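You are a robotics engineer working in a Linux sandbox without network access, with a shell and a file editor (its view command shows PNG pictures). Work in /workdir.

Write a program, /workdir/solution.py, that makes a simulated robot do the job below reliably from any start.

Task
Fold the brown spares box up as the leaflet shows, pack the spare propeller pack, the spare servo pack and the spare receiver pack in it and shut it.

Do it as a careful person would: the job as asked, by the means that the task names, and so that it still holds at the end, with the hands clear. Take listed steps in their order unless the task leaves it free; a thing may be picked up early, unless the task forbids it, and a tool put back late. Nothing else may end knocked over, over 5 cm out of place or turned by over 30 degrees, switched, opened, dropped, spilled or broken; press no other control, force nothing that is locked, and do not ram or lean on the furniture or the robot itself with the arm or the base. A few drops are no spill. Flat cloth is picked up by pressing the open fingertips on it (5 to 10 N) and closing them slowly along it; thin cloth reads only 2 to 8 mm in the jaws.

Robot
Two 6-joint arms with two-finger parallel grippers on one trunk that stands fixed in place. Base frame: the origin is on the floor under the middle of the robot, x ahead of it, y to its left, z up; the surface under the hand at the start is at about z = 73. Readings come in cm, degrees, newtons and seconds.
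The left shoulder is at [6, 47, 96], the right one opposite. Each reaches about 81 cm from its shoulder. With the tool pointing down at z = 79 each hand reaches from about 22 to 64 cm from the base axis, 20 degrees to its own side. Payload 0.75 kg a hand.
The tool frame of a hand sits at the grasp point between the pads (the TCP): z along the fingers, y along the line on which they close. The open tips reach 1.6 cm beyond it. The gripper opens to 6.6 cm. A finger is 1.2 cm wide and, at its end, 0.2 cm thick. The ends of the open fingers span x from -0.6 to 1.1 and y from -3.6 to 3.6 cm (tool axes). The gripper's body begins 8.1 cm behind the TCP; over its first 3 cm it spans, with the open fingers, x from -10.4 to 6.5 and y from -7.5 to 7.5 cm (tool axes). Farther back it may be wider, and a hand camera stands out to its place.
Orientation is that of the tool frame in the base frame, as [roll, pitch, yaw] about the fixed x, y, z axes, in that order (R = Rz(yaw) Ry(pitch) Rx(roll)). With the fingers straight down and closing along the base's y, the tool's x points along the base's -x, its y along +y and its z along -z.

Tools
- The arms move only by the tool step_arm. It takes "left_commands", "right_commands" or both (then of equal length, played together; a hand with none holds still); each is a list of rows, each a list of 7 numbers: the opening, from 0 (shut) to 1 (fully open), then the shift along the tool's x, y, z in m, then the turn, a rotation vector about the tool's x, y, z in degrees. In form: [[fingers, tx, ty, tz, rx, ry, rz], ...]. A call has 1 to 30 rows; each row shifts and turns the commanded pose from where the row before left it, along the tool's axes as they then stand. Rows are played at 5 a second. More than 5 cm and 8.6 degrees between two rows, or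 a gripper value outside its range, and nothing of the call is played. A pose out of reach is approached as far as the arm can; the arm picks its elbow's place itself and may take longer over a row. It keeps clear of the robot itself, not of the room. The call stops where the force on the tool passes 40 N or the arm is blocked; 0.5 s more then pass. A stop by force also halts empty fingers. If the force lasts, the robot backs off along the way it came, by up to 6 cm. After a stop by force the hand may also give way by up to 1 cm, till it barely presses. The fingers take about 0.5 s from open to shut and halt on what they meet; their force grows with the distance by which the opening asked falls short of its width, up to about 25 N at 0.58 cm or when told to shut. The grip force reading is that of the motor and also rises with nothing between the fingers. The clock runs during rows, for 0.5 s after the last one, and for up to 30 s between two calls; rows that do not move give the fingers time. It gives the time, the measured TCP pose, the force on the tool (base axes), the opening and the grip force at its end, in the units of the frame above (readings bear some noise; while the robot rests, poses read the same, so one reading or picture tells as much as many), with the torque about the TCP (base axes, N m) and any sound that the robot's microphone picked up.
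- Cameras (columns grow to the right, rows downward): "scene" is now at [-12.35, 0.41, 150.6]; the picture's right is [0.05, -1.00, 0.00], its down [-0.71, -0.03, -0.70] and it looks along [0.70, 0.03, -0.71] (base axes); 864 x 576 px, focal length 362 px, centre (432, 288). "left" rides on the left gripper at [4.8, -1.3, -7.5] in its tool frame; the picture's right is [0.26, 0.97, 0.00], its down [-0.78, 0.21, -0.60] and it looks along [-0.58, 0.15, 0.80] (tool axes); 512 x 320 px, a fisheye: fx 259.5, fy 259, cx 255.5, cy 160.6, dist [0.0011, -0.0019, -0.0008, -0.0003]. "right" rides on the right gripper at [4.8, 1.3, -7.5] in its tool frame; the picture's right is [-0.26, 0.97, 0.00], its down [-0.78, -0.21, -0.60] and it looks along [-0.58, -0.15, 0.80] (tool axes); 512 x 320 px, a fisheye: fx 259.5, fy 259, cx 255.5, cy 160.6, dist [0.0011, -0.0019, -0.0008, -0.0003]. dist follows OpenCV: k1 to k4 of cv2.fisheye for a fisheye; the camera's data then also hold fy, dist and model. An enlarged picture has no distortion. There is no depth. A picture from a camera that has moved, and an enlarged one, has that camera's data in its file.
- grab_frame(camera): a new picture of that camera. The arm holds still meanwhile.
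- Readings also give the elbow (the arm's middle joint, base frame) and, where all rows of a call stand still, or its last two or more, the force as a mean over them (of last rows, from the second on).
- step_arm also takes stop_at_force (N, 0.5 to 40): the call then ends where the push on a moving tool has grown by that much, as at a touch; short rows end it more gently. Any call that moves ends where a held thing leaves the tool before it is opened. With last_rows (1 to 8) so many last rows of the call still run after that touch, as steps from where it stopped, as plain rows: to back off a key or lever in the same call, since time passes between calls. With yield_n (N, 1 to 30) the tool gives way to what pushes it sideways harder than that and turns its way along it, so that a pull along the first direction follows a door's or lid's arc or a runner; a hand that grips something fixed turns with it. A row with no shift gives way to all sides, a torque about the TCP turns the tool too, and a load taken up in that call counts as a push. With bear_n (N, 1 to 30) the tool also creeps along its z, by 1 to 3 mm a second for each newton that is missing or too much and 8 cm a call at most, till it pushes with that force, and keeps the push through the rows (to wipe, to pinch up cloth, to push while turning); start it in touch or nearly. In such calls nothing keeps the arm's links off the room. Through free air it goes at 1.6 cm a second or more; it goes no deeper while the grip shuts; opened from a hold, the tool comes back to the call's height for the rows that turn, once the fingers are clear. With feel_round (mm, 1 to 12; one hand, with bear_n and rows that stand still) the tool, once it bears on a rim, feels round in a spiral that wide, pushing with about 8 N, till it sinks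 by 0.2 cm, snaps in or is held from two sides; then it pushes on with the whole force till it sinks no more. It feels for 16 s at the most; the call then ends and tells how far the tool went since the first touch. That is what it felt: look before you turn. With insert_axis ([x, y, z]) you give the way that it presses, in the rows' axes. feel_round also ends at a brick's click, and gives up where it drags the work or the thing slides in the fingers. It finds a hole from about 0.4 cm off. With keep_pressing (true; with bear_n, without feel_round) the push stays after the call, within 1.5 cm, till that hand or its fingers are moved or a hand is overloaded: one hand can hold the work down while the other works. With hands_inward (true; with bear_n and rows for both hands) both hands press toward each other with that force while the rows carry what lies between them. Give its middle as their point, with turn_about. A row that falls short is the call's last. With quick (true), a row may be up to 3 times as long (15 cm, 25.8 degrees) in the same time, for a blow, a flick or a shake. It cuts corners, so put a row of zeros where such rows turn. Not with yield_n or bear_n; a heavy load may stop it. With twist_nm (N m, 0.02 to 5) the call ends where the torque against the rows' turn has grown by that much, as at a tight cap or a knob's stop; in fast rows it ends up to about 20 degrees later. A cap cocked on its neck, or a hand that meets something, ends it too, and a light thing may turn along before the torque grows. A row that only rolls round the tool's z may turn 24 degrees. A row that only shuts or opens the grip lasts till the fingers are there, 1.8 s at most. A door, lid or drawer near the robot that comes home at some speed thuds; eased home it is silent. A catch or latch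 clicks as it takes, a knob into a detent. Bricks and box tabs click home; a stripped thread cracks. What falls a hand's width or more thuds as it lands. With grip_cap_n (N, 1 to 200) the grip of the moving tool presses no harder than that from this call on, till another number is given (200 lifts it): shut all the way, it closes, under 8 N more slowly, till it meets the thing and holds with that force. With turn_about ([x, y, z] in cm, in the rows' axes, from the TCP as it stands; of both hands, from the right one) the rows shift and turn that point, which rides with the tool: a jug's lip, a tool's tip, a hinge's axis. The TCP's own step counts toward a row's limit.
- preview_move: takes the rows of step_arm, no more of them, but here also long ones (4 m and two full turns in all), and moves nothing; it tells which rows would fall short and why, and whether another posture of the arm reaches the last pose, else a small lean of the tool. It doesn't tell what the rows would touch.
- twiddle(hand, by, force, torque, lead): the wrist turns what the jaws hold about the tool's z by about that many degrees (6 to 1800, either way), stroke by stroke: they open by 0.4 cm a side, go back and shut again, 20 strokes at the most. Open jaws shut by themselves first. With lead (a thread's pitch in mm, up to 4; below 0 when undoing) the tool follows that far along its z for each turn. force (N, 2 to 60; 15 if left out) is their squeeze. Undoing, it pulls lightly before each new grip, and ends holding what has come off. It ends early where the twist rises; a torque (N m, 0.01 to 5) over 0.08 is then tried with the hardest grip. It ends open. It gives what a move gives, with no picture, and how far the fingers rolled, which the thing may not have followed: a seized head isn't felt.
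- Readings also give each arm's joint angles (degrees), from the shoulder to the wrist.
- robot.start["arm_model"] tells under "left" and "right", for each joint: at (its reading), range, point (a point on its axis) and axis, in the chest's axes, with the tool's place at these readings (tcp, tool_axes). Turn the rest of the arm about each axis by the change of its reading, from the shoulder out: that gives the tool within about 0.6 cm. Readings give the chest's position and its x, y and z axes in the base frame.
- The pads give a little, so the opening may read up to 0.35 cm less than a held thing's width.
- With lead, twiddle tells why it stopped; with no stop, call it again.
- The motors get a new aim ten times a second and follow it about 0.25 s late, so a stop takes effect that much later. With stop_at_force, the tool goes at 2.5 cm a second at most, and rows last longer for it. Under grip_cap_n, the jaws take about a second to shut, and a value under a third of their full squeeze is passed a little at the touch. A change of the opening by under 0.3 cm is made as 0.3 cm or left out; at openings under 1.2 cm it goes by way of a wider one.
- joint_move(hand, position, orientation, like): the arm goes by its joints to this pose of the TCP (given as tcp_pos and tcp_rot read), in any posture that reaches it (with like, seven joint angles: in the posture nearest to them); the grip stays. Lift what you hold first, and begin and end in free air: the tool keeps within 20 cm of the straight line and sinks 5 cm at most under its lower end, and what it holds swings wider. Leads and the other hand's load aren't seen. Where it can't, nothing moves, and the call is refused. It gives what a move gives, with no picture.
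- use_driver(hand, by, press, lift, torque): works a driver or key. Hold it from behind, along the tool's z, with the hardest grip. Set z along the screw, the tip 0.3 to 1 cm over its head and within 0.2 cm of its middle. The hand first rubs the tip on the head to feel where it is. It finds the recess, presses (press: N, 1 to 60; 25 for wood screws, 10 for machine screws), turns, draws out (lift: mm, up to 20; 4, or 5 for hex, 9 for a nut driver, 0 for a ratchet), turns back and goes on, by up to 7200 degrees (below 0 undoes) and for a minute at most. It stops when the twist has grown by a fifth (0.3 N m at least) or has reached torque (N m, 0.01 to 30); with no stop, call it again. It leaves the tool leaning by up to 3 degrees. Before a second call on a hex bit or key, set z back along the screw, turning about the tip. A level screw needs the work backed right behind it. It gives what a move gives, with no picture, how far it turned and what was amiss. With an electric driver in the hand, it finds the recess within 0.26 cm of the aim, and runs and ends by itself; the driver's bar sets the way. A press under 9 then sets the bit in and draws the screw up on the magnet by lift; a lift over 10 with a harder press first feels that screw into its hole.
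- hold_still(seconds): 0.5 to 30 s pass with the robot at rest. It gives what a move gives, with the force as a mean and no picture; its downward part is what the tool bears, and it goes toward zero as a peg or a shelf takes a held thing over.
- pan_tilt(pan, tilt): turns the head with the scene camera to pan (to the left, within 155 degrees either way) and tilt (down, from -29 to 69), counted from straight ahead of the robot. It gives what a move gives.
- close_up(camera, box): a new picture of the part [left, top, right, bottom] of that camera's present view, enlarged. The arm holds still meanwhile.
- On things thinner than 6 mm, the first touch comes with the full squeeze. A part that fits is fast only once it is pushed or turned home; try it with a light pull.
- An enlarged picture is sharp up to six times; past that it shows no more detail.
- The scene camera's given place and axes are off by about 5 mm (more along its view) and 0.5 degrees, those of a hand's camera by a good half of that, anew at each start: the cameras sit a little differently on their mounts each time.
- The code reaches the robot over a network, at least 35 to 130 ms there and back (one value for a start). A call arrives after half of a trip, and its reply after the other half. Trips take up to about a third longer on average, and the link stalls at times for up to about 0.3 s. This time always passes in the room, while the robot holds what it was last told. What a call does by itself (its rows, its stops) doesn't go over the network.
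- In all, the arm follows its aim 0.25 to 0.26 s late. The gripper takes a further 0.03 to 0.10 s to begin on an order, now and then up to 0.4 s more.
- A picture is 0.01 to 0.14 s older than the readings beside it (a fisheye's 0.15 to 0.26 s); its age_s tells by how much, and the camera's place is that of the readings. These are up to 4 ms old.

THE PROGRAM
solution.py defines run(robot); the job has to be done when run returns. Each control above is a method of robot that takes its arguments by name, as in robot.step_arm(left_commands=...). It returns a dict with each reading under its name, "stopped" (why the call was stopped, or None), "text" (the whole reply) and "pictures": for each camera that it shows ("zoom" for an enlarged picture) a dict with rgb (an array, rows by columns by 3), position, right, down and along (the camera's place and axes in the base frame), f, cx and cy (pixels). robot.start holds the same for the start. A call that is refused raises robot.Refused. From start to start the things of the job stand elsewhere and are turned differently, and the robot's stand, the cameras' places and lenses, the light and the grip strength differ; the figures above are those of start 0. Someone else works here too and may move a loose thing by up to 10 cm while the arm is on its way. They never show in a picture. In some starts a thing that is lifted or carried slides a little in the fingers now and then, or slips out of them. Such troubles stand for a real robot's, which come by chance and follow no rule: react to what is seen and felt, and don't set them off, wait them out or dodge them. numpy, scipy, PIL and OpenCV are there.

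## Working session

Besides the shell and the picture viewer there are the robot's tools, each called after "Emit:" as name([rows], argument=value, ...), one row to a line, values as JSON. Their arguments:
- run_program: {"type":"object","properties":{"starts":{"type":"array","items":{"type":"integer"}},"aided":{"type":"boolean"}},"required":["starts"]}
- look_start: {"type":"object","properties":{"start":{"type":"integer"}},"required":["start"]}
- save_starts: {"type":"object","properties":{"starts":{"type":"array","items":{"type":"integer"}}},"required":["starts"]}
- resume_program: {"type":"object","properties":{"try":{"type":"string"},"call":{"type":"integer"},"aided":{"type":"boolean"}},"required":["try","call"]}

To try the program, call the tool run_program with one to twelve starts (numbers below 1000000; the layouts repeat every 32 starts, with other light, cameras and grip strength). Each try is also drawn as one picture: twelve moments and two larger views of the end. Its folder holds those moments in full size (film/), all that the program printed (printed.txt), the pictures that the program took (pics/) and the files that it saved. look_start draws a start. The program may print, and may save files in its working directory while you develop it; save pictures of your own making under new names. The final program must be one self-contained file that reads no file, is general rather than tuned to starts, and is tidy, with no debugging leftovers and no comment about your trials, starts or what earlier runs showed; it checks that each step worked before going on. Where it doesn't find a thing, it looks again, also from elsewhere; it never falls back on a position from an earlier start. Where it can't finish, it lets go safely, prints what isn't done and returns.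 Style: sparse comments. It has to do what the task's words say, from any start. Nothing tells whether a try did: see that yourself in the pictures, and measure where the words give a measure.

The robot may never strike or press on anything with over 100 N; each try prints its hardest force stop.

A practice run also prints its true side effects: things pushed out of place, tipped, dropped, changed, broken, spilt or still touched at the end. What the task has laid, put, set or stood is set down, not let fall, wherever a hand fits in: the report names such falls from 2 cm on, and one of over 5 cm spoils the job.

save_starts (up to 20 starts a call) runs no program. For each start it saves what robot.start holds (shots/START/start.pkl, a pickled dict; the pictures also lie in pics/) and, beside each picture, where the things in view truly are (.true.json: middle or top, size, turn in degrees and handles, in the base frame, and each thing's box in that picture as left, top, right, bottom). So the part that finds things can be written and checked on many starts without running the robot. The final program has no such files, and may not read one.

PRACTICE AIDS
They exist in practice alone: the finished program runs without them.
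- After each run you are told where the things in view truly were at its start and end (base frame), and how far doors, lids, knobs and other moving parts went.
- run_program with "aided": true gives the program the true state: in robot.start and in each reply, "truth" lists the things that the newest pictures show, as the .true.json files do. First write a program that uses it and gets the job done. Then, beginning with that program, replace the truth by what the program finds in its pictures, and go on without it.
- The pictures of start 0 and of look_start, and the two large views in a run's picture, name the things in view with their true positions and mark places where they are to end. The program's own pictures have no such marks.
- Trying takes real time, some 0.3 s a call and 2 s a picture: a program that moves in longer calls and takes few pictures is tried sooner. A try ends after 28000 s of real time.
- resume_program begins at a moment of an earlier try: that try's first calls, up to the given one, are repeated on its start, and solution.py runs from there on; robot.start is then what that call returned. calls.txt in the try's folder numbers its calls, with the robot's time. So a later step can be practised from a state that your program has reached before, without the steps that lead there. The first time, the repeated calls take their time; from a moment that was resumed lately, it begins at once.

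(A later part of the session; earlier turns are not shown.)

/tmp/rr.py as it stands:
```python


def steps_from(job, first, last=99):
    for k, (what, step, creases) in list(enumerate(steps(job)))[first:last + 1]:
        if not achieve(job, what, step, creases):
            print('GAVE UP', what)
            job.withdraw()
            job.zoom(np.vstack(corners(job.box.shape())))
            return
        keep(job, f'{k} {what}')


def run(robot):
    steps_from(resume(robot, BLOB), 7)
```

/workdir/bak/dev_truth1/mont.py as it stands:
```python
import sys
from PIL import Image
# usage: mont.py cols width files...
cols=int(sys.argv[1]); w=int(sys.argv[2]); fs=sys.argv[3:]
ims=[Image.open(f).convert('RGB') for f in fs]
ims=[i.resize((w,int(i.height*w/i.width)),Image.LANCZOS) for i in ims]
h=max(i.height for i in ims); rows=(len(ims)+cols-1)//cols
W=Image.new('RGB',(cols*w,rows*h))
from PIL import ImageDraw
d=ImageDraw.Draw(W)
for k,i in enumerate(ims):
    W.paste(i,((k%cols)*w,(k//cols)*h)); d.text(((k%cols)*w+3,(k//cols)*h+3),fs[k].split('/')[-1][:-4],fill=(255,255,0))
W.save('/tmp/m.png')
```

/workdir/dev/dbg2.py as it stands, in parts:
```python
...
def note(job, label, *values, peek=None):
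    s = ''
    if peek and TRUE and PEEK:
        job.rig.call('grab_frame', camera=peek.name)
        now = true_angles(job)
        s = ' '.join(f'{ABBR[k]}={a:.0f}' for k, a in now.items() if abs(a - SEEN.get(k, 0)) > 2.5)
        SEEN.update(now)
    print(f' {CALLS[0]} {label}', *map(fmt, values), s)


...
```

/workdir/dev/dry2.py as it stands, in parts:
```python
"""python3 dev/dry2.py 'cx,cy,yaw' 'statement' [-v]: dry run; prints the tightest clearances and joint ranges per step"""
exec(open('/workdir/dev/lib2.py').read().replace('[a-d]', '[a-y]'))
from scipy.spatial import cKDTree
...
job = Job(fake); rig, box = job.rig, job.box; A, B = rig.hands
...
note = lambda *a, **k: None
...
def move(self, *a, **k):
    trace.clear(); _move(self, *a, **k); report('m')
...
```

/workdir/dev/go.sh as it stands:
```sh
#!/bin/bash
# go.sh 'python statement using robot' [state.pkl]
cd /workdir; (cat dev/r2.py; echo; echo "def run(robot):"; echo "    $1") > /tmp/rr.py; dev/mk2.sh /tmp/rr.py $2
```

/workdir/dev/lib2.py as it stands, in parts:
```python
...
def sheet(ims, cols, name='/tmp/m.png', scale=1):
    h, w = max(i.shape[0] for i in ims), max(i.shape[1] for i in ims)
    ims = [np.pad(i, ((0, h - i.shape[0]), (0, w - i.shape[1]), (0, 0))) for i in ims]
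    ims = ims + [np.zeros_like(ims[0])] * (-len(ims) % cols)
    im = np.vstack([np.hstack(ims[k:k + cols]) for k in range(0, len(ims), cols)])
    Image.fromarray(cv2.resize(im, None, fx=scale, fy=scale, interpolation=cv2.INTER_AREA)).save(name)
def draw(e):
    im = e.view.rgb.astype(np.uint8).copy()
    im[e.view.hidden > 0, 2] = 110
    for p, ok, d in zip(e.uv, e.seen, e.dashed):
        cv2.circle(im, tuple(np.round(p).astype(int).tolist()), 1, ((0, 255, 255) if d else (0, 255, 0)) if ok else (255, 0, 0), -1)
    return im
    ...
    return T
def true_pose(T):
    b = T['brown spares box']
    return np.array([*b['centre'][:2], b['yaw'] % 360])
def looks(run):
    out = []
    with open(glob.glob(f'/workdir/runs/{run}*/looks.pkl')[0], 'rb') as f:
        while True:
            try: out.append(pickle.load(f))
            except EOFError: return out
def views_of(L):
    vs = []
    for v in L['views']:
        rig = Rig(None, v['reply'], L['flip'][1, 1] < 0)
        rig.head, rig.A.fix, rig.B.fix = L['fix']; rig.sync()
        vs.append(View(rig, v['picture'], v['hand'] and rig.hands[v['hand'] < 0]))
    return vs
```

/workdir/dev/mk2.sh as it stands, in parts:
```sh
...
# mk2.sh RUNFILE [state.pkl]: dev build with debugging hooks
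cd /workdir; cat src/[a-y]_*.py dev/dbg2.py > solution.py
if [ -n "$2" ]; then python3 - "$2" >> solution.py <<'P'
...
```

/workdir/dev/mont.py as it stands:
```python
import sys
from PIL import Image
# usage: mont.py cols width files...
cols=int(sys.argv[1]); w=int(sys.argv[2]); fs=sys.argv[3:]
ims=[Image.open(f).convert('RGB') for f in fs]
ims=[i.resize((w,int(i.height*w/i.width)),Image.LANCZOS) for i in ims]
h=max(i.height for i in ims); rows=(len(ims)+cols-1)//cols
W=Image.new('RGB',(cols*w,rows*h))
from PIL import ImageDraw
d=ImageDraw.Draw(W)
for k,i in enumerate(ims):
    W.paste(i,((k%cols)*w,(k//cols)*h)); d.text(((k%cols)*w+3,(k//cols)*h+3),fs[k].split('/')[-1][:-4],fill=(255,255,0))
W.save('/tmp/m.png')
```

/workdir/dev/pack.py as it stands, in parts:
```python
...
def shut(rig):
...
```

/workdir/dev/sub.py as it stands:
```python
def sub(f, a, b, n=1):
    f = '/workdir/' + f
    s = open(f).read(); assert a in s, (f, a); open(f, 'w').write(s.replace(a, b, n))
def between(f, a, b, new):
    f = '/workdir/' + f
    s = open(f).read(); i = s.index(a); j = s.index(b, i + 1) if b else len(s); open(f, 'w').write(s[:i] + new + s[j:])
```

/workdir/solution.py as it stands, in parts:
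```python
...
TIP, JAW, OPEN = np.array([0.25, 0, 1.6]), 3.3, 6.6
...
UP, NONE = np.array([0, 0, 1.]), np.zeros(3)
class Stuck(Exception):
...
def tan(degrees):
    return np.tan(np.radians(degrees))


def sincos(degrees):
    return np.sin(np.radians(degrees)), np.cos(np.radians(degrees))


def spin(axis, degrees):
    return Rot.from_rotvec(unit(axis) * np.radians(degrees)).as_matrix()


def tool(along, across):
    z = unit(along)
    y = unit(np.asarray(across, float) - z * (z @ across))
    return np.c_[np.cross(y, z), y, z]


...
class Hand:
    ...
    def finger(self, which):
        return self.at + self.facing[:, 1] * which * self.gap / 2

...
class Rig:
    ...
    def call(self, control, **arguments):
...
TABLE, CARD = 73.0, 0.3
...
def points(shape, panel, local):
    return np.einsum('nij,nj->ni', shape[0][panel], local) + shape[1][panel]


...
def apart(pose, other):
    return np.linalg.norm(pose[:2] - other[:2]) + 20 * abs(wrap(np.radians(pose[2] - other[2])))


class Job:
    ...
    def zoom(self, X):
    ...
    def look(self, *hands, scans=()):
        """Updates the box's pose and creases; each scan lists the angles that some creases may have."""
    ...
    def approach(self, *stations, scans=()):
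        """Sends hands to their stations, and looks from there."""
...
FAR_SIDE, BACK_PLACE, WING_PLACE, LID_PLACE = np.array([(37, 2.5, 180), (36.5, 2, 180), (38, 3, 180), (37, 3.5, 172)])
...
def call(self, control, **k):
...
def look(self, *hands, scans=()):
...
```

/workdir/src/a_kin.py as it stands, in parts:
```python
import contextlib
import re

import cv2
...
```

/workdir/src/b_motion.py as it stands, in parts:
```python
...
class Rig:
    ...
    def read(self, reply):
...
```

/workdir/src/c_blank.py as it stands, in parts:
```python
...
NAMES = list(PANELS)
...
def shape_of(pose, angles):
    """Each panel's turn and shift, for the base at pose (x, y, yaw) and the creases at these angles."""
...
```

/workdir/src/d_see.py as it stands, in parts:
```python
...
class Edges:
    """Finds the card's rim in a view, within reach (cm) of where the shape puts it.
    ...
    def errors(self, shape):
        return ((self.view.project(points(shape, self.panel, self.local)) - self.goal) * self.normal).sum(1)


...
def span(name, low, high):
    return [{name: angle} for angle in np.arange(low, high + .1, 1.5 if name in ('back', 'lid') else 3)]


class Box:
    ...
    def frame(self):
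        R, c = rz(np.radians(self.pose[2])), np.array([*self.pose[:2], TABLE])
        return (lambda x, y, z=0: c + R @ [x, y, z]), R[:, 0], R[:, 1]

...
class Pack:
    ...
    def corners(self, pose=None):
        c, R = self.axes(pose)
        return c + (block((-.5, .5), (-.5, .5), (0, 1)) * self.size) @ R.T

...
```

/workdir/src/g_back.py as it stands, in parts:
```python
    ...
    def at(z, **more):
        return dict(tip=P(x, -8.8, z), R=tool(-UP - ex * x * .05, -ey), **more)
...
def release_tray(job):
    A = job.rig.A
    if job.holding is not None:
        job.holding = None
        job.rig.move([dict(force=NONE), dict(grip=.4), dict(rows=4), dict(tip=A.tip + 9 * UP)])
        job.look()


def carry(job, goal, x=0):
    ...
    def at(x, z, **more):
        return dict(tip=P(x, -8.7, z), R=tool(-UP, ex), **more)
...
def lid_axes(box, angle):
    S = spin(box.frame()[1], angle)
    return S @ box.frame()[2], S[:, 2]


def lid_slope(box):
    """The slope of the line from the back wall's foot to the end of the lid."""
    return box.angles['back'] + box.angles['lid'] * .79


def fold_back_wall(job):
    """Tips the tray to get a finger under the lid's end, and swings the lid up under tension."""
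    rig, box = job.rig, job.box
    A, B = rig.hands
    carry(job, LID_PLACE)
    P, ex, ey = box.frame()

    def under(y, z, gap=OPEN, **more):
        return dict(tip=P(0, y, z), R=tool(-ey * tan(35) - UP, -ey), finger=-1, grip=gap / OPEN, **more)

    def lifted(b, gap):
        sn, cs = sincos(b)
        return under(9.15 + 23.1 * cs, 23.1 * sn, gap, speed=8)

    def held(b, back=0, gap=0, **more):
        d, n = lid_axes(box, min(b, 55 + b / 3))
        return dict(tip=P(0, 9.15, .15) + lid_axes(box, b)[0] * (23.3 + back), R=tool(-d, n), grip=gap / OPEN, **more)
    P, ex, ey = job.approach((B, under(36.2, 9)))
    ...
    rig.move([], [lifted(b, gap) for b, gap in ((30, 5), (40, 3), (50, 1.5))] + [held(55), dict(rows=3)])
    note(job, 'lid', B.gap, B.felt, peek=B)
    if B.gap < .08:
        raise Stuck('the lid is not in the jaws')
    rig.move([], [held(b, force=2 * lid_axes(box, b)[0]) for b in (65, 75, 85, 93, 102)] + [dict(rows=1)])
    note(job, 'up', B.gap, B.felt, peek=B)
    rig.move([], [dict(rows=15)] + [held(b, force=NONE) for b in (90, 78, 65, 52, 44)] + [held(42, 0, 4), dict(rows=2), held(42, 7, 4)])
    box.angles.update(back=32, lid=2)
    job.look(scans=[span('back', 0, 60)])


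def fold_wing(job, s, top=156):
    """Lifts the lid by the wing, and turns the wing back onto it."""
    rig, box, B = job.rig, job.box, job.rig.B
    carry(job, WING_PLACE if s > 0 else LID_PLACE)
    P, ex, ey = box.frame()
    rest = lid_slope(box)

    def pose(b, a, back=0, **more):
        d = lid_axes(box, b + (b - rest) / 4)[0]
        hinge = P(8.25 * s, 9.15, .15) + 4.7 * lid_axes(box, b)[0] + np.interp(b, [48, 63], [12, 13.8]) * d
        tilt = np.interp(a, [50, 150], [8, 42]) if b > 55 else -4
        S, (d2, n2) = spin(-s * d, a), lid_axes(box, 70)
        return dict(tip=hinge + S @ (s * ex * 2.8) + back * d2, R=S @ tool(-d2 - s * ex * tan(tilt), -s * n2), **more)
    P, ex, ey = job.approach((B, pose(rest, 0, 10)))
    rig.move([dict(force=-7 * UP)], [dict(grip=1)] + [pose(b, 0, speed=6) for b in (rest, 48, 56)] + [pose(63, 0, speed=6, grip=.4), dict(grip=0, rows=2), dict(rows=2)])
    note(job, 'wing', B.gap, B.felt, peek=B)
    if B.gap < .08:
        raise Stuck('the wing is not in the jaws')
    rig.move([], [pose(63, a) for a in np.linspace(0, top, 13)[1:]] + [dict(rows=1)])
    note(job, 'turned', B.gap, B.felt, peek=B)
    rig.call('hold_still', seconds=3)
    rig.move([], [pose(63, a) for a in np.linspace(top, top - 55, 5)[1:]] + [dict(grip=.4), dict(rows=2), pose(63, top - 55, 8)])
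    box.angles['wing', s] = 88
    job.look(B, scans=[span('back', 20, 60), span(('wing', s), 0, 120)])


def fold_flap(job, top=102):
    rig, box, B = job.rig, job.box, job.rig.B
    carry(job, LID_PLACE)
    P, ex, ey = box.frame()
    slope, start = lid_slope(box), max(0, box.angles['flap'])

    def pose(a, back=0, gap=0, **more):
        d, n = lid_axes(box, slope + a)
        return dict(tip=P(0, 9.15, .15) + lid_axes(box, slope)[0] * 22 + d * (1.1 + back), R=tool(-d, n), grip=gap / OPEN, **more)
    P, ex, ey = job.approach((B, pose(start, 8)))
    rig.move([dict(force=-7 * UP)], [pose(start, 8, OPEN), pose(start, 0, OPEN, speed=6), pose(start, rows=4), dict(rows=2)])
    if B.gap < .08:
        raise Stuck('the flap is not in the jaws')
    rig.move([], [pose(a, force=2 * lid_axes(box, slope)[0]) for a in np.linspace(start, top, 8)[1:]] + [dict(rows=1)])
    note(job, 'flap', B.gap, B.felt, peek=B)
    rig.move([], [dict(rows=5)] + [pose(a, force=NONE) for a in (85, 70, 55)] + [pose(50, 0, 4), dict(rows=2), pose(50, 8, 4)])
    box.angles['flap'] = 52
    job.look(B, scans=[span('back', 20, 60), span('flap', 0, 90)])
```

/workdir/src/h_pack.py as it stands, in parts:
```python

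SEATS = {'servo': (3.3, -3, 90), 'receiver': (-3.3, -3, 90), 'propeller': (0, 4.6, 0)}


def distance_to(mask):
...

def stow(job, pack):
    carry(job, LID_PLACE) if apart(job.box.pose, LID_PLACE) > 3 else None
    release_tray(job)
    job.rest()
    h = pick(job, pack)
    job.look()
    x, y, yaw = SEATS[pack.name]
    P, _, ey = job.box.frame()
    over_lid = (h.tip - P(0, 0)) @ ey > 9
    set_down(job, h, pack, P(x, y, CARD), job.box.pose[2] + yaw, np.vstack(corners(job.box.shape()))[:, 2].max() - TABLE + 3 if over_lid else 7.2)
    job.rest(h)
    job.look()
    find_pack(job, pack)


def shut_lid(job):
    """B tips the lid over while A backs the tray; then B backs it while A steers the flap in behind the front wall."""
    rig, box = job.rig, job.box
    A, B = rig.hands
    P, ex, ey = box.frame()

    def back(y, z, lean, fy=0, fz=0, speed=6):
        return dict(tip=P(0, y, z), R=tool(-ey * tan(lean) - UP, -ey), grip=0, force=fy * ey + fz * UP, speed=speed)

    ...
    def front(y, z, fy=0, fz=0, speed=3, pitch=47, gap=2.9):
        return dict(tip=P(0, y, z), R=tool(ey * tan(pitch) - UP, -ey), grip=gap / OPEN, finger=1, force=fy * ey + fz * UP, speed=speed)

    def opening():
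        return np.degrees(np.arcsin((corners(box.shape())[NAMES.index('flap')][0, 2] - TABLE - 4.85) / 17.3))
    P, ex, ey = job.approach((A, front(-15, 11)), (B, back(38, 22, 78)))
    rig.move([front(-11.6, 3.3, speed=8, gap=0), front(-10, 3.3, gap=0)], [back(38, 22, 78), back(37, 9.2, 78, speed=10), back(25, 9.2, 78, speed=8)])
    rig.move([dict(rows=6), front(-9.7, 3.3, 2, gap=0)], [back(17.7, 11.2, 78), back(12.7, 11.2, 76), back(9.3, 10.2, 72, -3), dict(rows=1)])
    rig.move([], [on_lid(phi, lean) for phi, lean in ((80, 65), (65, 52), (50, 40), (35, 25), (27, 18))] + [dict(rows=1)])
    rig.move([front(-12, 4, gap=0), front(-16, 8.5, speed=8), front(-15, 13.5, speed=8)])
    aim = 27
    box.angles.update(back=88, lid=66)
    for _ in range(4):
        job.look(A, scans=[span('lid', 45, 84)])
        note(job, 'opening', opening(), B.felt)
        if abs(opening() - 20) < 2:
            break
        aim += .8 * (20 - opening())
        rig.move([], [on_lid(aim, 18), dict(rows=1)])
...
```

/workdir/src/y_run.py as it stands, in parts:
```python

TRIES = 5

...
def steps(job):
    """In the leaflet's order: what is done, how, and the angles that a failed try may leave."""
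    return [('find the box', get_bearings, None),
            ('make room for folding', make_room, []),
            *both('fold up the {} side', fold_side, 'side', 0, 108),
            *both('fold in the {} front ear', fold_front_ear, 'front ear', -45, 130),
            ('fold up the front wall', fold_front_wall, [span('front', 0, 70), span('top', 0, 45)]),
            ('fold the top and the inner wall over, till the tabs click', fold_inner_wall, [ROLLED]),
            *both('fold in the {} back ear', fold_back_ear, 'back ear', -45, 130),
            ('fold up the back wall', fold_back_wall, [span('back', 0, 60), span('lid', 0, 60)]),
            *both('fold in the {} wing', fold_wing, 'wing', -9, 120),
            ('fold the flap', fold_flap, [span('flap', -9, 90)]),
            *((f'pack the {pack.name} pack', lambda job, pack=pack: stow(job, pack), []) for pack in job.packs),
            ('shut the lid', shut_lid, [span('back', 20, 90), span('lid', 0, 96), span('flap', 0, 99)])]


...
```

View /tmp/m.png

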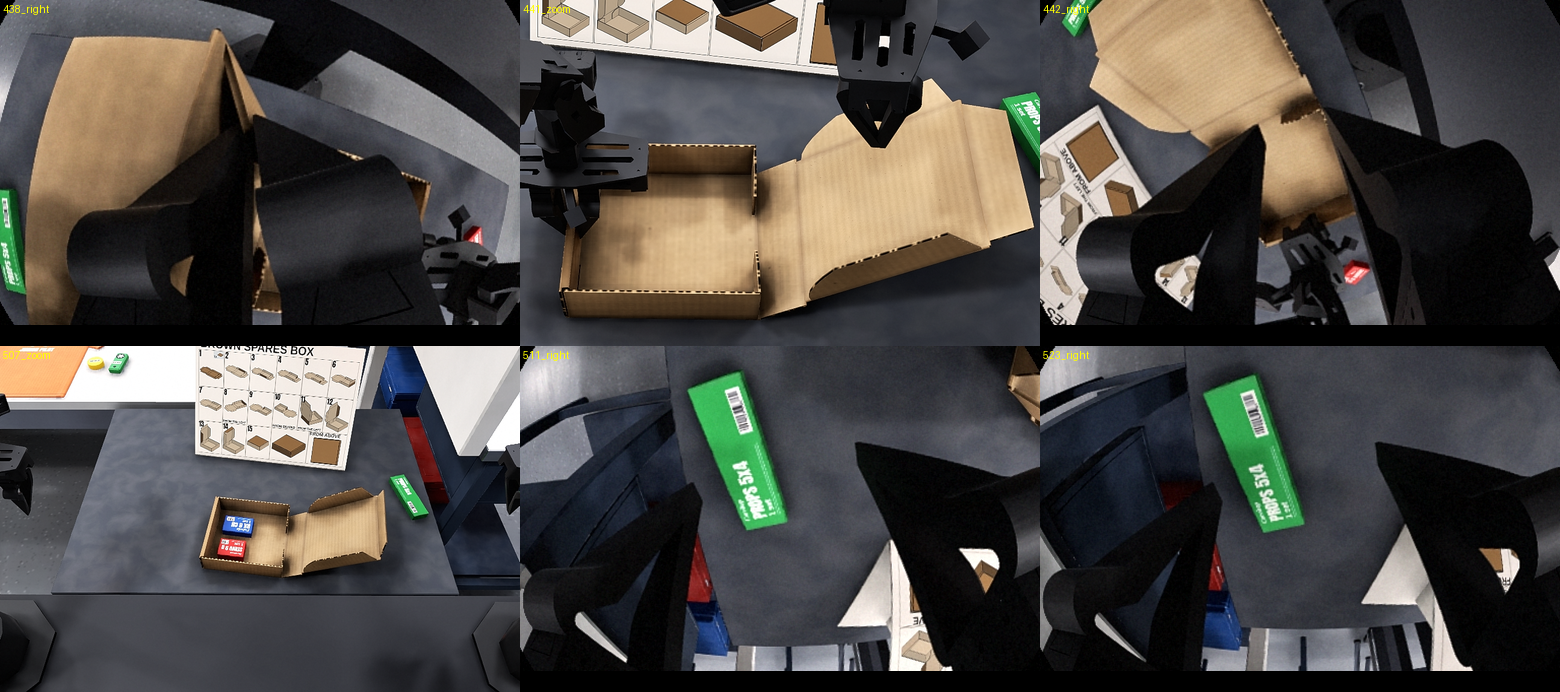

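```bash
cd /workdir && cat > /tmp/w.py <<'EOF'
exec(open('/workdir/dev/lib2.py').read())
Ls = looks('075')
for L in Ls:
    if L['call'] in (392, 406, 416):
        vs = views_of(L)
        box = Box(); box.pose = L['true_pose']; box.angles = dict(L['angles']); box.angles.update(L['true'])
        if L['call'] < 410: box.angles['flap'] = -28; box.angles['lid'] = 0
        print(L['call'], {k: round(v) for k, v in box.angles.items() if k in ('back', 'lid', 'flap', ('wing', 1), ('wing', -1))})
        for name in (('wing', 1), ('wing', -1), 'flap'):
            k = [NAMES.index(name)]
            out = []
            for a in (range(40, 121, 8) if name != 'flap' else range(-48, 70, 8)):
                shape = shape_of(box.pose, {**box.angles, name: a})
                found = [Edges(shape, v, .3, k) for v in vs]
                out.append(f'{a}:' + '/'.join(f'{np.exp(-(e.errors(shape) / .25) ** 2).sum() - .3 * len(e.seen):.0f}' for e in found))
            print('  ', name, ' '.join(out))
        if L['call'] == 406:
            sheet([cv2.resize(draw(Edges(box.shape(), v, .3)), (768, 512)) for v in vs], 2)
EOF
python3 /tmp/w.py
```

```text
392 {'back': 33, 'lid': 0, 'flap': -28, ('wing', 1): 88, ('wing', -1): 0}
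   ('wing', 1) 40:-9/-6 48:-7/-6 56:18/-6 64:9/-6 72:8/-6 80:11/-5 88:32/7 96:13/4 104:12/5 112:13/6 120:13/7
   ('wing', -1) 40:1/-5 48:-0/-6 56:-0/-8 64:-1/-9 72:-1/-5 80:-2/6 88:1/-6 96:4/-8 104:1/-6 112:-4/-6 120:-5/-7
   flap -48:-8/-3 -40:1/-2 -32:21/2 -24:19/6 -16:7/4 -8:4/2 0:2/1 8:10/1 16:10/2 24:-5/0 32:-10/-2 40:-10/-2 48:-11/-3 56:-11/-4 64:-11/-5
406 {'back': 33, 'lid': 0, 'flap': -28, ('wing', 1): 88, ('wing', -1): 88}
   ('wing', 1) 40:-8/-4 48:-4/-4 56:23/-3 64:9/-2 72:10/-3 80:11/6 88:21/11 96:7/-4 104:6/-6 112:5/-6 120:3/-6
   ('wing', -1) 40:-5/-7 48:-6/-7 56:-6/-7 64:-6/-7 72:-5/-7 80:-3/-7 88:14/10 96:13/-9 104:-3/-9 112:-6/-8 120:-8/-8
   flap -48:-3/0 -40:17/0 -32:23/0 -24:11/0 -16:5/0 -8:5/0 0:9/0 8:8/0 16:-5/0 24:-11/0 32:-11/0 40:-11/0 48:-11/0 56:-10/0 64:-11/0
416 {'back': 33, 'lid': 1, 'flap': 53, ('wing', 1): 88, ('wing', -1): 88}
   ('wing', 1) 40:-8/0 48:0/0 56:7/0 64:-5/0 72:-3/0 80:15/0 88:-6/0 96:-8/0 104:-8/0 112:-10/0 120:-10/0
   ('wing', -1) 40:-7/-2 48:-8/-2 56:-8/-2 64:-8/-1 72:-8/2 80:-7/3 88:-4/3 96:20/0 104:1/-1 112:-5/-2 120:-7/-3
   flap -48:-1/-9 -40:-1/-8 -32:-2/-9 -24:-1/-9 -16:-2/-8 -8:-1/-8 0:-0/-7 8:-0/-7 16:-1/-7 24:-3/-8 32:-4/-8 40:-1/-4 48:14/10 56:-2/-12 64:-10/-12
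```

View /tmp/m.png

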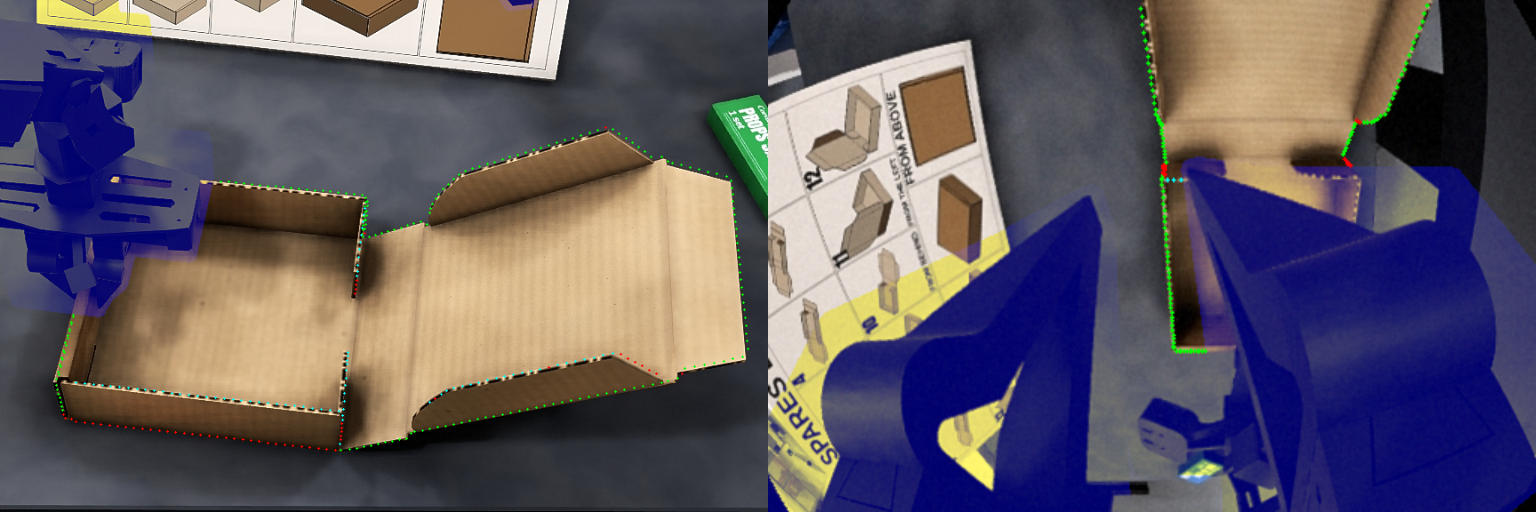

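```bash
cd /workdir && cat > /tmp/e4.py <<'EOF'
exec(open('/workdir/dev/sub.py').read())
sub('src/d_see.py', "1.5 if name in ('back', 'lid') else 3", "1. if name in ('back', 'lid') else 3.")
f = 'src/g_back.py'
sub(f, "    A, B = rig.hands\n    carry(job, LID_PLACE)\n    P, ex, ey = box.frame()\n\n    def under", "    A, B = rig.hands\n    if box.angles['back'] > 25:\n        return\n    carry(job, LID_PLACE)\n    P, ex, ey = box.frame()\n\n    def under")
sub(f, "    job.look(scans=[span('back', 0, 60)])\n", "    job.look(scans=[span('back', 0, 60)])\n    if box.angles['back'] < 25:\n        raise Stuck('the back wall stays down')\n")
between(f, "def fold_wing(job, s, top=156):", "def fold_flap", '''def fold_wing(job, s, top=156):
    """Lifts the lid by the wing, and turns the wing back onto it."""
    rig, box, B = job.rig, job.box, job.rig.B
    if box.angles['wing', s] > 80:
        return
    carry(job, WING_PLACE if s > 0 else LID_PLACE)
    P, ex, ey = box.frame()
    rest, start = lid_slope(box), box.angles['wing', s] * (box.angles['wing', s] > 35)

    def pose(b, a, back=0, **more):
        d = lid_axes(box, b + (b - rest) / 4)[0]
        hinge = P(8.25 * s, 9.15, .15) + 4.7 * lid_axes(box, b)[0] + np.interp(b, [48, 63], [12, 13.8]) * d
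        tilt = np.interp(a, [50, 150], [8, 42]) if b > 55 else -4
        S, (d2, n2) = spin(-s * d, a), lid_axes(box, 70)
        if a and b < 55:
            hinge, tilt, (d2, n2) = hinge + 1.8 * d, 35, lid_axes(box, b)
        R = S @ tool(-d2 - s * ex * tan(tilt), -s * n2)
        return dict(tip=hinge + S @ (s * ex * 2.6) + back * (-R[:, 2] if a and b < 55 else d2), R=R, **more)
    P, ex, ey = job.approach((B, pose(rest, start, 10)))
    way = [pose(b, 0, speed=6) for b in (rest, 48, 56)] + [pose(63, 0, speed=6, grip=.4)] if start == 0 else [pose(rest, start, speed=6)]
    rig.move([dict(force=-7 * UP)], [dict(grip=1)] + way + [dict(grip=0, rows=2), dict(rows=2)])
    note(job, 'wing', B.gap, B.felt)
    if B.gap < .08:
        raise Stuck('the wing is not in the jaws')
    rig.move([], [pose(63, a) for a in np.linspace(start, top, 13)[1:]] + [dict(rows=1)])
    note(job, 'turned', B.gap, B.felt, peek=B)
    rig.call('hold_still', seconds=3)
    rig.move([], [pose(63, a) for a in np.linspace(top, top - 55, 5)[1:]] + [dict(grip=.4), dict(rows=2), pose(63, top - 55, 8)])
    box.angles.update({('wing', s): 88, 'flap': -25})
    job.look(B, scans=[span('back', 20, 50), span('flap', -45, 9), span(('wing', s), 0, 120)])
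    if box.angles['wing', s] < 80:
        raise Stuck('the wing springs back')


''')
sub(f, "    rig, box, B = job.rig, job.box, job.rig.B\n    carry(job, LID_PLACE)\n    P, ex, ey = box.frame()\n    slope,", "    rig, box, B = job.rig, job.box, job.rig.B\n    if box.angles['flap'] > 42:\n        return\n    carry(job, LID_PLACE)\n    P, ex, ey = box.frame()\n    slope,")
sub(f, "    job.look(B, scans=[span('back', 20, 60), span('flap', 0, 90)])\n", "    job.look(B, scans=[span('back', 20, 50), span('flap', -45, 90)])\n    if box.angles['flap'] < 42:\n        raise Stuck('the flap springs back')\n")
sub(f, "2.6) + back", "2.8) + back")
f = 'src/h_pack.py'
between(f, "def shut_lid(job):", "", '''def opening(box):
    """The lid's slope, 0 when it is shut."""
    return np.degrees(np.arcsin((corners(box.shape())[NAMES.index('flap')][0, 2] - TABLE - 4.85) / 17.3))


def from_back(box, y, z, lean, fy=0, fz=0, speed=6):
    P, _, ey = box.frame()
    return dict(tip=P(0, y, z), R=tool(-ey * tan(lean) - UP, -ey), grip=0, force=fy * ey + fz * UP, speed=speed)


def from_front(box, y, z, fy=0, fz=0, speed=3, lean=47, gap=3.6):
    P, _, ey = box.frame()
    return dict(tip=P(0, y, z), R=tool(ey * tan(lean) - UP, -ey), grip=gap / OPEN, finger=1, force=fy * ey + fz * UP, speed=speed)


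def tip_lid(job):
    """Hand B tips the lid over till the wings are in, while A backs the tray."""
    rig, box = job.rig, job.box
    A, B = rig.hands
    front, back = functools.partial(from_front, box), functools.partial(from_back, box)

    def on_lid(slope, lean):
        sn, cs = sincos(slope)
        return back(9.05 - 5 * cs + .3 * sn, 4.85 + 5 * sn + .3 * cs, lean, -5 * sn, -6 * cs, 4)
    job.approach((A, front(-15, 11)), (B, back(38, 22, 78)))
    rig.move([front(-11.6, 3.3, speed=8, gap=0), front(-10, 3.3, gap=0)], [back(38, 22, 78), back(37, 9.2, 78, speed=10), back(25, 9.2, 78, speed=8)])
    rig.move([dict(rows=6), front(-9.7, 3.3, 2, gap=0)], [back(17.7, 11.2, 78), back(12.7, 11.2, 76), back(9.3, 10.2, 72, -3), dict(rows=1)])
    rig.move([], [on_lid(slope, lean) for slope, lean in ((80, 65), (65, 52), (50, 40), (35, 25), (26, 18))] + [dict(rows=1)])
    rig.move([front(-12, 4, gap=0), front(-16, 8.5, speed=8), front(-15, 13.5, speed=8)])
    aim = 26
    box.angles.update(back=89, lid=69)
    for _ in range(4):
        job.look(A, scans=[span('lid', 45, 84)])
        note(job, 'opening', opening(box), B.felt)
        if abs(opening(box) - 20.5) < 2:
            return
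        aim += np.clip(.8 * (20.5 - opening(box)), -6, 6)
        rig.move([], [on_lid(aim, 18), dict(rows=1)])
    raise Stuck('the lid does not come down')


def tuck_flap(job):
    """Hand A takes the lid over by the flap, and steers that in behind the front wall while B backs the tray."""
    rig, box = job.rig, job.box
    A, B = rig.hands
    front, back = functools.partial(from_front, box), functools.partial(from_back, box)
    P, _, ey = box.frame()
    spot = points(box.shape(), [NAMES.index('flap')], np.array([[0, 33.4, 0]]))[0] - P(0, 0)
    y, z = spot @ ey, spot[2]

    def keep_up(h):
        return h.force + np.clip(3 * (h.tip - h.at) @ ey, -3, 3) * ey
    rig.move([front(y - .5, z + 3, speed=6), front(y - .2, z + .4), front(y + .1, z - .3, 1, -2), dict(rows=1)])
    note(job, 'A on', (y, z), (A.at - A.tip) * 10, A.felt, peek=A)
    rig.move([], [dict(force=NONE), dict(tip=B.tip + 1.5 * UP), back(10.8, 7, 30), back(10.7, 4, 40), back(9.3, 3.8, 40, -3, speed=3), dict(rows=1)])
    for y, z in ((-8.6, 8.6), (-8.1, 7.9), (-7.7, 7.3), (-7.6, 7.1), (-7.6, 6.9), (-7.65, 6.2), (-7.8, 5.3)):
        rig.move([dict(front(y, z), force=keep_up(A)), dict(rows=1)], [dict(force=keep_up(B)), dict(rows=1)])
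        note(job, 'tuck', ((A.finger(1) - P(0, 0)) @ ey, A.finger(1)[2] - TABLE, A.force @ ey, -A.felt @ ey, (B.at - P(0, 0)) @ ey, B.force @ ey), peek=A)
    rig.move([front(-8.7, 5.6), front(-11.5, 7.5), front(-15, 11, speed=8)], [dict(rows=2), back(9.4, 3.8, 40, -1)])
    box.angles.update(back=88, lid=84, flap=88)
    job.look(A, scans=LID_SCANS)
    if not tucked(box):
        raise Stuck('the flap is not inside')


def tucked(box):
    return opening(box) < 12 and box.angles['flap'] > 72


def press_lid(job):
    rig, box = job.rig, job.box
    A, B = rig.hands
    front, back = functools.partial(from_front, box, lean=20, gap=0), functools.partial(from_back, box)
    rig.move([front(-10.6, 11, speed=8), front(-5.9, 9, speed=8)], [back(10.7, 4, 40), back(9.4, 3.8, 40, -1, speed=3)])
    rig.move([front(-5.9, 5.1, 0, -3), dict(rows=2), front(-5.9, 5.1, 0, -6), dict(rows=3)])
    note(job, 'down', A.felt, A.at[2] - TABLE, peek=A)
    rig.move([dict(force=NONE), front(-11, 15, speed=10)], [dict(force=NONE), back(12, 4, 40), back(16, 12, 40)])
    box.angles.update(back=88, lid=92, flap=85)
    job.look(A, scans=LID_SCANS)


def shut_lid(job):
    box = job.box
    if tucked(box):
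        job.approach((job.rig.A, from_front(box, -15, 11)), (job.rig.B, from_back(box, 13, 11, 40)))
    else:
        fetch_tray(job)
        tip_lid(job)
        tuck_flap(job)
    press_lid(job)
    job.rest()
    if not tucked(box) or opening(box) > 2.5:
        raise Stuck('the lid does not stay down')
''')
sub(f, "def stow(job, pack):\n    carry(job, LID_PLACE) if apart(job.box.pose, LID_PLACE) > 3 else None\n    release_tray(job)\n", '''def fetch_tray(job):
    if apart(job.box.pose, LID_PLACE) > 3:
        carry(job, LID_PLACE)
    release_tray(job)


def stow(job, pack):
    fetch_tray(job)
''')
sub(f, "'propeller': (0, 4.6, 0)}\n", "'propeller': (0, 4.6, 0)}\nLID_SCANS = [[dict(back=np.interp(lid, (0, 35, 58), (33, 50, 88)), lid=lid) for lid in np.arange(96., 0, -1.5)], span('flap', 0, 99)]\n")
sub('src/a_kin.py', 'import re\n', 'import functools\nimport re\n')
sub('src/y_run.py', "[span('back', 20, 90), span('lid', 0, 96), span('flap', 0, 99)]", "LID_SCANS")
EOF
python3 /tmp/e4.py
python3 dev/dry2.py 37,3.5,172 'box.angles.update({("side",1):89,("side",-1):89,("front ear",1):90,("front ear",-1):90,("back ear",1):90,("back ear",-1):90,"front":90,"top":80,"inner":99,"back":33,"lid":2,("wing",1):60,("wing",-1):60});job.rest();fold_wing(job,1);fold_wing(job,-1);job.rest();box.angles.update(flap=53);shut_lid(job)'
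dev/go.sh 'steps_from(resume(robot, BLOB), 17)' runs/075_start1/state_478.pkl; sed -i 's/^TRIES = 5/TRIES = 1/' solution.py
```

```text
job.rest() | 
fold_wing(job,1) | m:plat 3.8 m:q4 14.7
fold_wing(job,-1) | m:part -1.0 j:part -1.0
job.rest() | j:card 0.2
shut_lid(job) | m:low 3.7 m:card 0.1
```

Emit:
resume_program(try="075_start1", call=478, aided=true)

```text
start 1: the program ran to its end; ended at 853 s after 39 calls; force stops 0; side effects: none; picture: runs/076_start1/film.png
truly, at the start (base frame, cm): brown spares box middle [43.8, 7.8, 73.1], turned -174.0 degrees; spare propeller pack middle [42.7, -34.8, 73.9], turned -165.0 degrees; brown spares box inside top [43.8, 7.6, 73.3], turned -174.0 degrees; spare servo pack middle [37.0, 32.9, 74.0], turned 39.0 degrees; spare receiver pack middle [47.3, 41.4, 74.0], turned 45.0 degrees; brown spares box inner wall middle [42.1, 24.6, 73.1], turned to 0.0 degrees (shut 90.0, open 0.0); brown spares box wall top middle [42.4, 22.0, 73.1], turned to -0.0 degrees (shut 90.0, open 0.0); brown spares box front wall middle [42.6, 19.3, 73.1], turned to -0.0 degrees (shut 90.0, open 0.0); brown spares box left front ear middle [53.6, 20.6, 73.1], turned to -0.0 degrees (shut 90.0, open 0.0); brown spares box right front ear middle [31.7, 18.4, 73.1], turned to -0.0 degrees (shut 90.0, open 0.0); brown spares box right back ear middle [34.0, -4.7, 73.1], turned to 0.0 degrees (shut 90.0, open 0.0); brown spares box left side middle [54.8, 8.9, 73.1], turned to 0.0 degrees (shut 90.0, open 0.0); brown spares box right side middle [32.8, 6.7, 73.1], turned to 0.0 degrees (shut 90.0, open 0.0); brown spares box right lid wing middle [36.1, -15.9, 73.1], turned to 0.0 degrees (shut 90.0, open 0.0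); brown spares box back wall middle [44.9, -3.7, 73.1], turned to -0.0 degrees (shut 90.0, open 0.0); brown spares box lid middle [46.0, -14.6, 73.1], turned to 0.0 degrees (shut 90.0, open 0.0)
truly, at the end (base frame, cm): brown spares box middle [37.2, 4.3, 73.1], turned 173.0 degrees; brown spares box inside top [37.2, 4.2, 73.3], turned 173.0 degrees; brown spares box lid flap middle [38.4, 13.5, 80.2], turned to 46.2 degrees (shut 90.0, open 0.0); brown spares box right front ear middle [32.7, 13.8, 75.5], turned to 89.6 degrees (shut 90.0, open 0.0); brown spares box wall top middle [38.4, 13.1, 77.9], turned to 79.5 degrees (shut 90.0, open 0.0); brown spares box front wall middle [38.4, 13.4, 75.5], turned to 89.5 degrees (shut 90.0, open 0.0); brown spares box inner wall middle [38.3, 12.7, 75.7], turned to 99.5 degrees (shut 90.0, open 0.0); brown spares box right lid wing middle [29.0, 5.2, 77.8], turned to 87.9 degrees (shut 90.0, open 0.0); brown spares box right side middle [28.7, 5.4, 75.5], turned to 90.1 degrees (shut 90.0, open 0.0)
truly, parts that move: brown spares box inner wall turns from 90 (shut) to 0 (open) degrees: 0 at the start, 0 to 110.5 on the way, 99.5 at the end; brown spares box wall top turns from 90 (shut) to 0 (open) degrees: -0 at the start, -0 to 85.1 on the way, 79.5 at the end; brown spares box front wall turns from 90 (shut) to 0 (open) degrees: -0 at the start, -0 to 90.6 on the way, 89.5 at the end; brown spares box left front ear turns from 90 (shut) to 0 (open) degrees: -0 at the start, -0 to 91.6 on the way, 89.6 at the end; brown spares box right front ear turns from 90 (shut) to 0 (open) degrees: -0 at the start, -0 to 90.7 on the way, 89.6 at the end; brown spares box right back ear turns from 90 (shut) to 0 (open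) degrees: 0 at the start, -29.5 to 159.5 on the way, 89.5 at the end; brown spares box left side turns from 90 (shut) to 0 (open) degrees: 0 at the start, 0 to 90.8 on the way, 90.2 at the end; brown spares box right side turns from 90 (shut) to 0 (open) degrees: 0 at the start, 0 to 90.7 on the way, 90.1 at the end
 483 look 36.7,3.8,172 e[0 0.2 0.3] q0.75 rs=90 ls=90 rfe=90 lfe=90 fw=90 top=80 iw=100 rbe=91 lbe=91 bw=31 rw=88(-30) lw=88(-2) flap=53
 489 look 36.7,3.7,172 e[-0.1 0 0.1] q0.72 bw=91 lid=68(+2) flap=53(-5)
 489 opening 19.98 [-2.3 -6 2.4] 
 491 A on [-9.1 9.8] [0.2 -0.3 -0.7] [-1 3.2 3.1] flap=57
 494 tuck [-8.9 8.4 0.8 4.3 9.1 -2.5] flap=71
 496 tuck [-8.5 7.6 1.7 6.2 9.1 -1.9] lid=78 flap=75
 498 tuck [-8.4 7 2.7 8.2 9.3 -1.4] bw=87 lid=83 flap=67
 500 tuck [-8.3 7 4.8 12.4 9.4 -1.3] 
 502 tuck [-8.3 6.9 6.9 13.5 9.5 -1.6] 
 504 tuck [-8.3 6.5 8.9 14.2 9.6 -2] flap=59
 506 tuck [-8.3 5.9 10.6 17.9 9.7 -2.8] flap=49
 509 look 37.1,3.7,173 e[-0 0.2 0.3] q0.71 bw=88 lid=85 flap=46
shut the lid: the flap is not inside
GAVE UP shut the lid
```

```bash
cd /workdir && python3 dev/mont.py 3 520 $(ls runs/076_start1/pics/*.png | tail -11 | head -9)
```

```text
(no output)
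```

View /tmp/m.png

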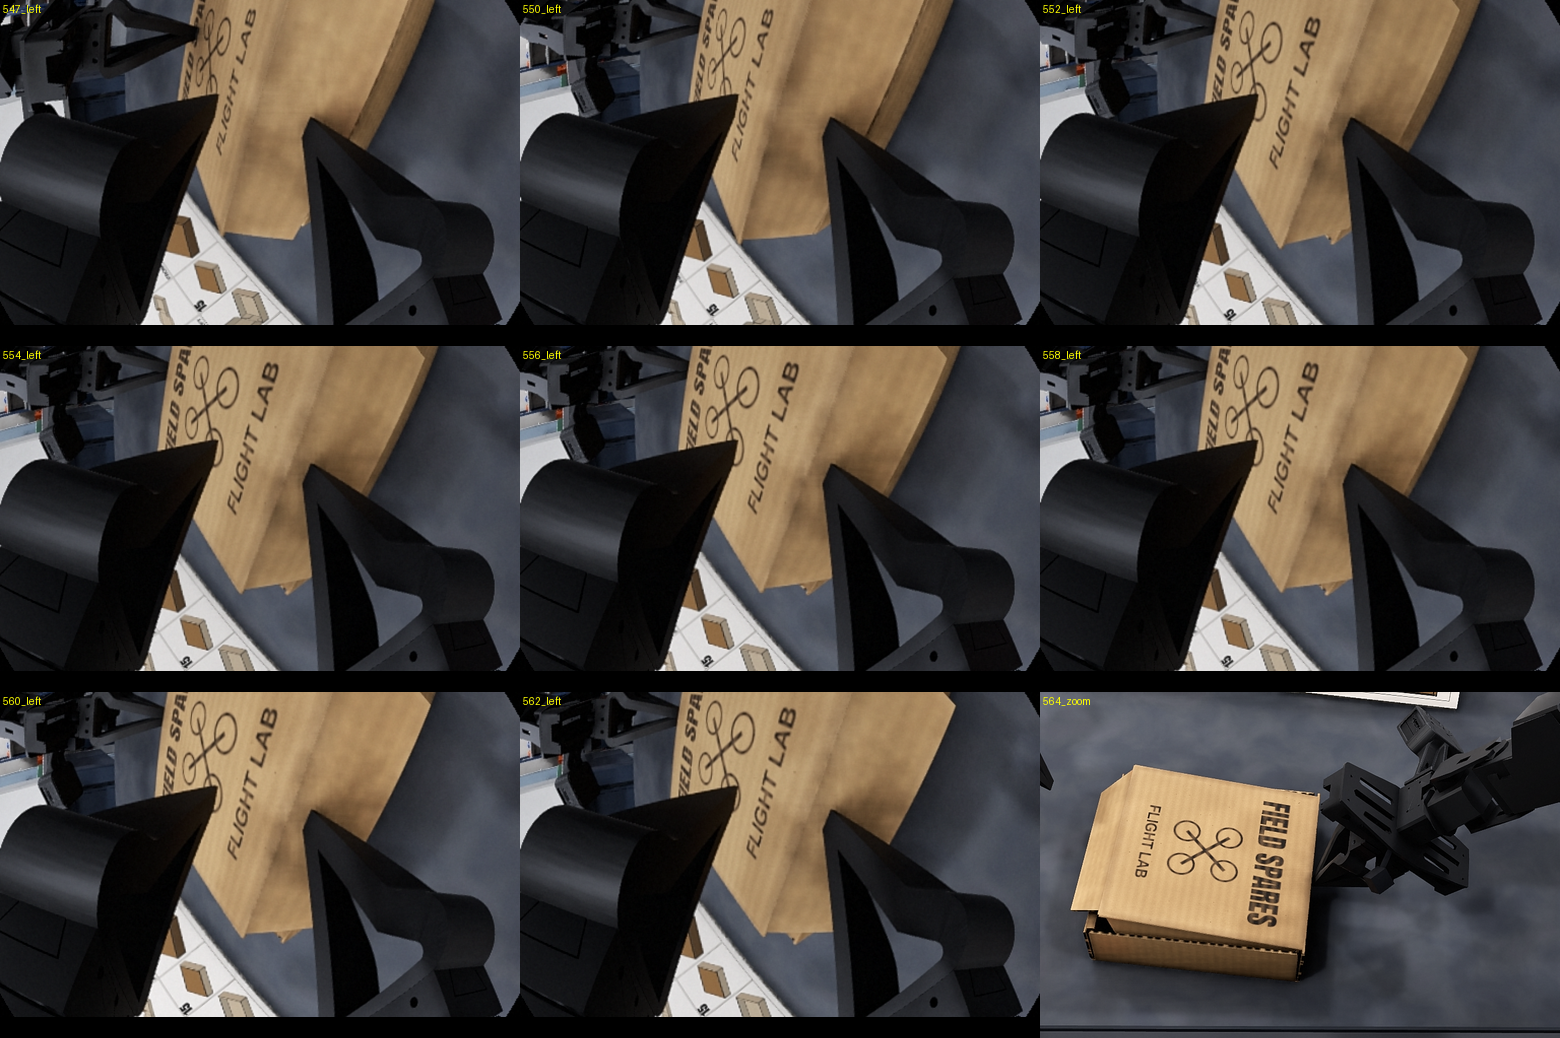

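```bash
cd /workdir && tail -22 runs/055*/printed.txt | cut -c1-230; echo; tail -16 runs/054*/printed.txt | cut -c1-230; sed -n '/^def tuck/,/^def [a-su-z]/p' dev/pack.py | head -50
```

```text
 box 37.4,5.3,-179 
   A up phi 22 A -13.1,14.1 [ 1.  1. -4.] B 4.5,7.0 [-4. -4.  4.]
 box 37.4,5.3,-179 lid=71 flap=62
   A on phi 18 A -9.3,9.0 [-3.  2.  2.] B 4.6,6.8 [-2. -3.  2.]
 box 37.4,5.4,-179 flap=66
   B behind phi 19 A -9.2,9.0 [-2.  3.  3.] B 9.6,3.8 [-5. -5.  2.]
 box 37.4,5.4,-179 flap=76
   (-8.6, 8.5, 2, -2) phi 18 A -8.8,8.4 [-4.  5.  4.] B 9.6,3.8 [-4. -7.  3.]
 box 37.4,5.4,-179 lid=76 flap=93
   (-8.0, 7.7, 4, -2) phi 14 A -8.1,7.5 [-4.  6.  4.] B 9.6,3.8 [-3. -8.  2.]
 box 37.4,5.4,-179 lid=80 flap=106
   (-7.7, 6.6, 4, -2) phi 10 A -7.8,6.3 [-4.  8.  4.] B 9.6,3.8 [-4. -8.  3.]
 box 37.4,5.5,-179 lid=83 flap=108
   (-7.9, 5.3, 4, -3) phi 7 A -7.8,5.4 [-0.  5.  6.] B 9.7,3.8 [-3. -8.  2.]
 box 37.1,8.0,178 bw=87 lid=87 flap=90
   swung phi 6 A -7.8,5.3 [-1.  0. -3.] B 12.1,3.8 [-3. -3.  2.]
 box 37.1,8.0,178 top=94 iw=85 flap=105
   pressed phi 5 A -7.3,4.7 [-8.  5. 34.] B 12.1,3.8 [-2. -2.  2.]
 box 36.9,8.8,177 flap=90
   shut phi 6 A -12.1,13.0 [ 3. -1. -2.] B 19.6,11.9 [ 4.  3. -3.]
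 box 36.9,8.8,177 
   shut phi 6 A -12.1,13.0 [ 3. -1. -2.] B 19.6,11.9 [ 4.  3. -3.]

 box 37.2,5.5,-179 lid=76 flap=86
   (-8.3, 8.2, 5, -2) phi 14 A -8.0,8.0 [-4. 10.  6.] B 9.7,3.7 [-3. -9.  3.]
 box 36.5,6.5,-179 bw=86 lid=72 flap=128
   (-7.5, 7.3, 9, -2) phi 22 A -5.3,7.5 [-4.  4.  4.] B 9.9,3.9 [-3. -6.  2.]
 box 36.6,6.5,-180 lid=77 flap=126
   (-7.6, 5.4, 9, -2) phi 17 A -5.5,5.6 [-4.  6.  5.] B 9.9,3.9 [-3. -7.  2.]
 box 36.9,15.7,-180 bw=67 lid=49 lw=83
   B over phi 58 A 2.0,5.1 [ 2. -2. -2.] B 8.6,10.0 [-5. -7.  1.]
 box 36.9,17.1,-179 lid=53 flap=54
   A off phi 56 A -2.2,10.0 [ 4. -2. -3.] B 9.8,7.0 [ 1. -1.  3.]
 box 37.1,19.2,180 bw=49 lid=51
   pressed phi 58 A -0.1,10.0 [ 3. -2. -3.] B 12.8,2.6 [ 1. -0.  2.]
 box 37.1,19.2,180 lid=44
   shut phi 61 A -0.1,10.1 [ 3. -1. -2.] B 23.8,16.9 [ 5.  5. -2.]
 box 37.1,19.2,180 
   shut phi 61 A -0.1,10.1 [ 3. -1. -2.] B 23.8,16.9 [ 5.  5. -2.]
```

```bash
cd /workdir && cat > /tmp/e5.py <<'EOF'
exec(open('/workdir/dev/sub.py').read())
f = 'src/h_pack.py'
sub(f, "[0, 33.4, 0]", "[0, 33.8, 0]")
sub(f, "front(y + .1, z - .3, 1, -2), dict(rows=1)]", "front(y + .3, z - .1, 2, -1), dict(rows=1)]")
sub(f, "np.clip(3 * (h.tip - h.at) @ ey, -3, 3)", "np.clip(3 * (h.tip - h.at) @ ey, -2, 2)")
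sub(f, "((-8.6, 8.6), (-8.1, 7.9), (-7.7, 7.3), (-7.6, 7.1), (-7.6, 6.9), (-7.65, 6.2), (-7.8, 5.3))", "((-8.3, z - .1), (-7.7, z - .2), (-7.45, 9), (-7.5, 8.2), (-7.65, 7.3), (-7.75, 6.3), (-7.85, 5.4))")
sub(f, "- 20.5) < 2", "- 21.5) < 2")
sub(f, ".8 * (20.5 -", ".8 * (21.5 -")
sub(f, "(26, 18))]", "(27, 18))]")
sub(f, "aim = 26", "aim = 27")
sub('dev/dbg2.py', "        job.rig.call('grab_frame', camera=peek.name)\n", "        job.rig.call('grab_frame', camera=peek.name) if peek is not True else job.zoom(np.vstack(corners(job.box.shape())))\n")
sub(f, "B.force @ ey), peek=A)", "B.force @ ey), peek=True)")
EOF
python3 /tmp/e5.py
dev/go.sh 'steps_from(resume(robot, BLOB), 17)' runs/075_start1/state_478.pkl; sed -i 's/^TRIES = 5/TRIES = 1/; s/SEEN.get(k, 0)) > 2.5/SEEN.get(k, 0)) > .7/' solution.py
```

```text
(no output)
```

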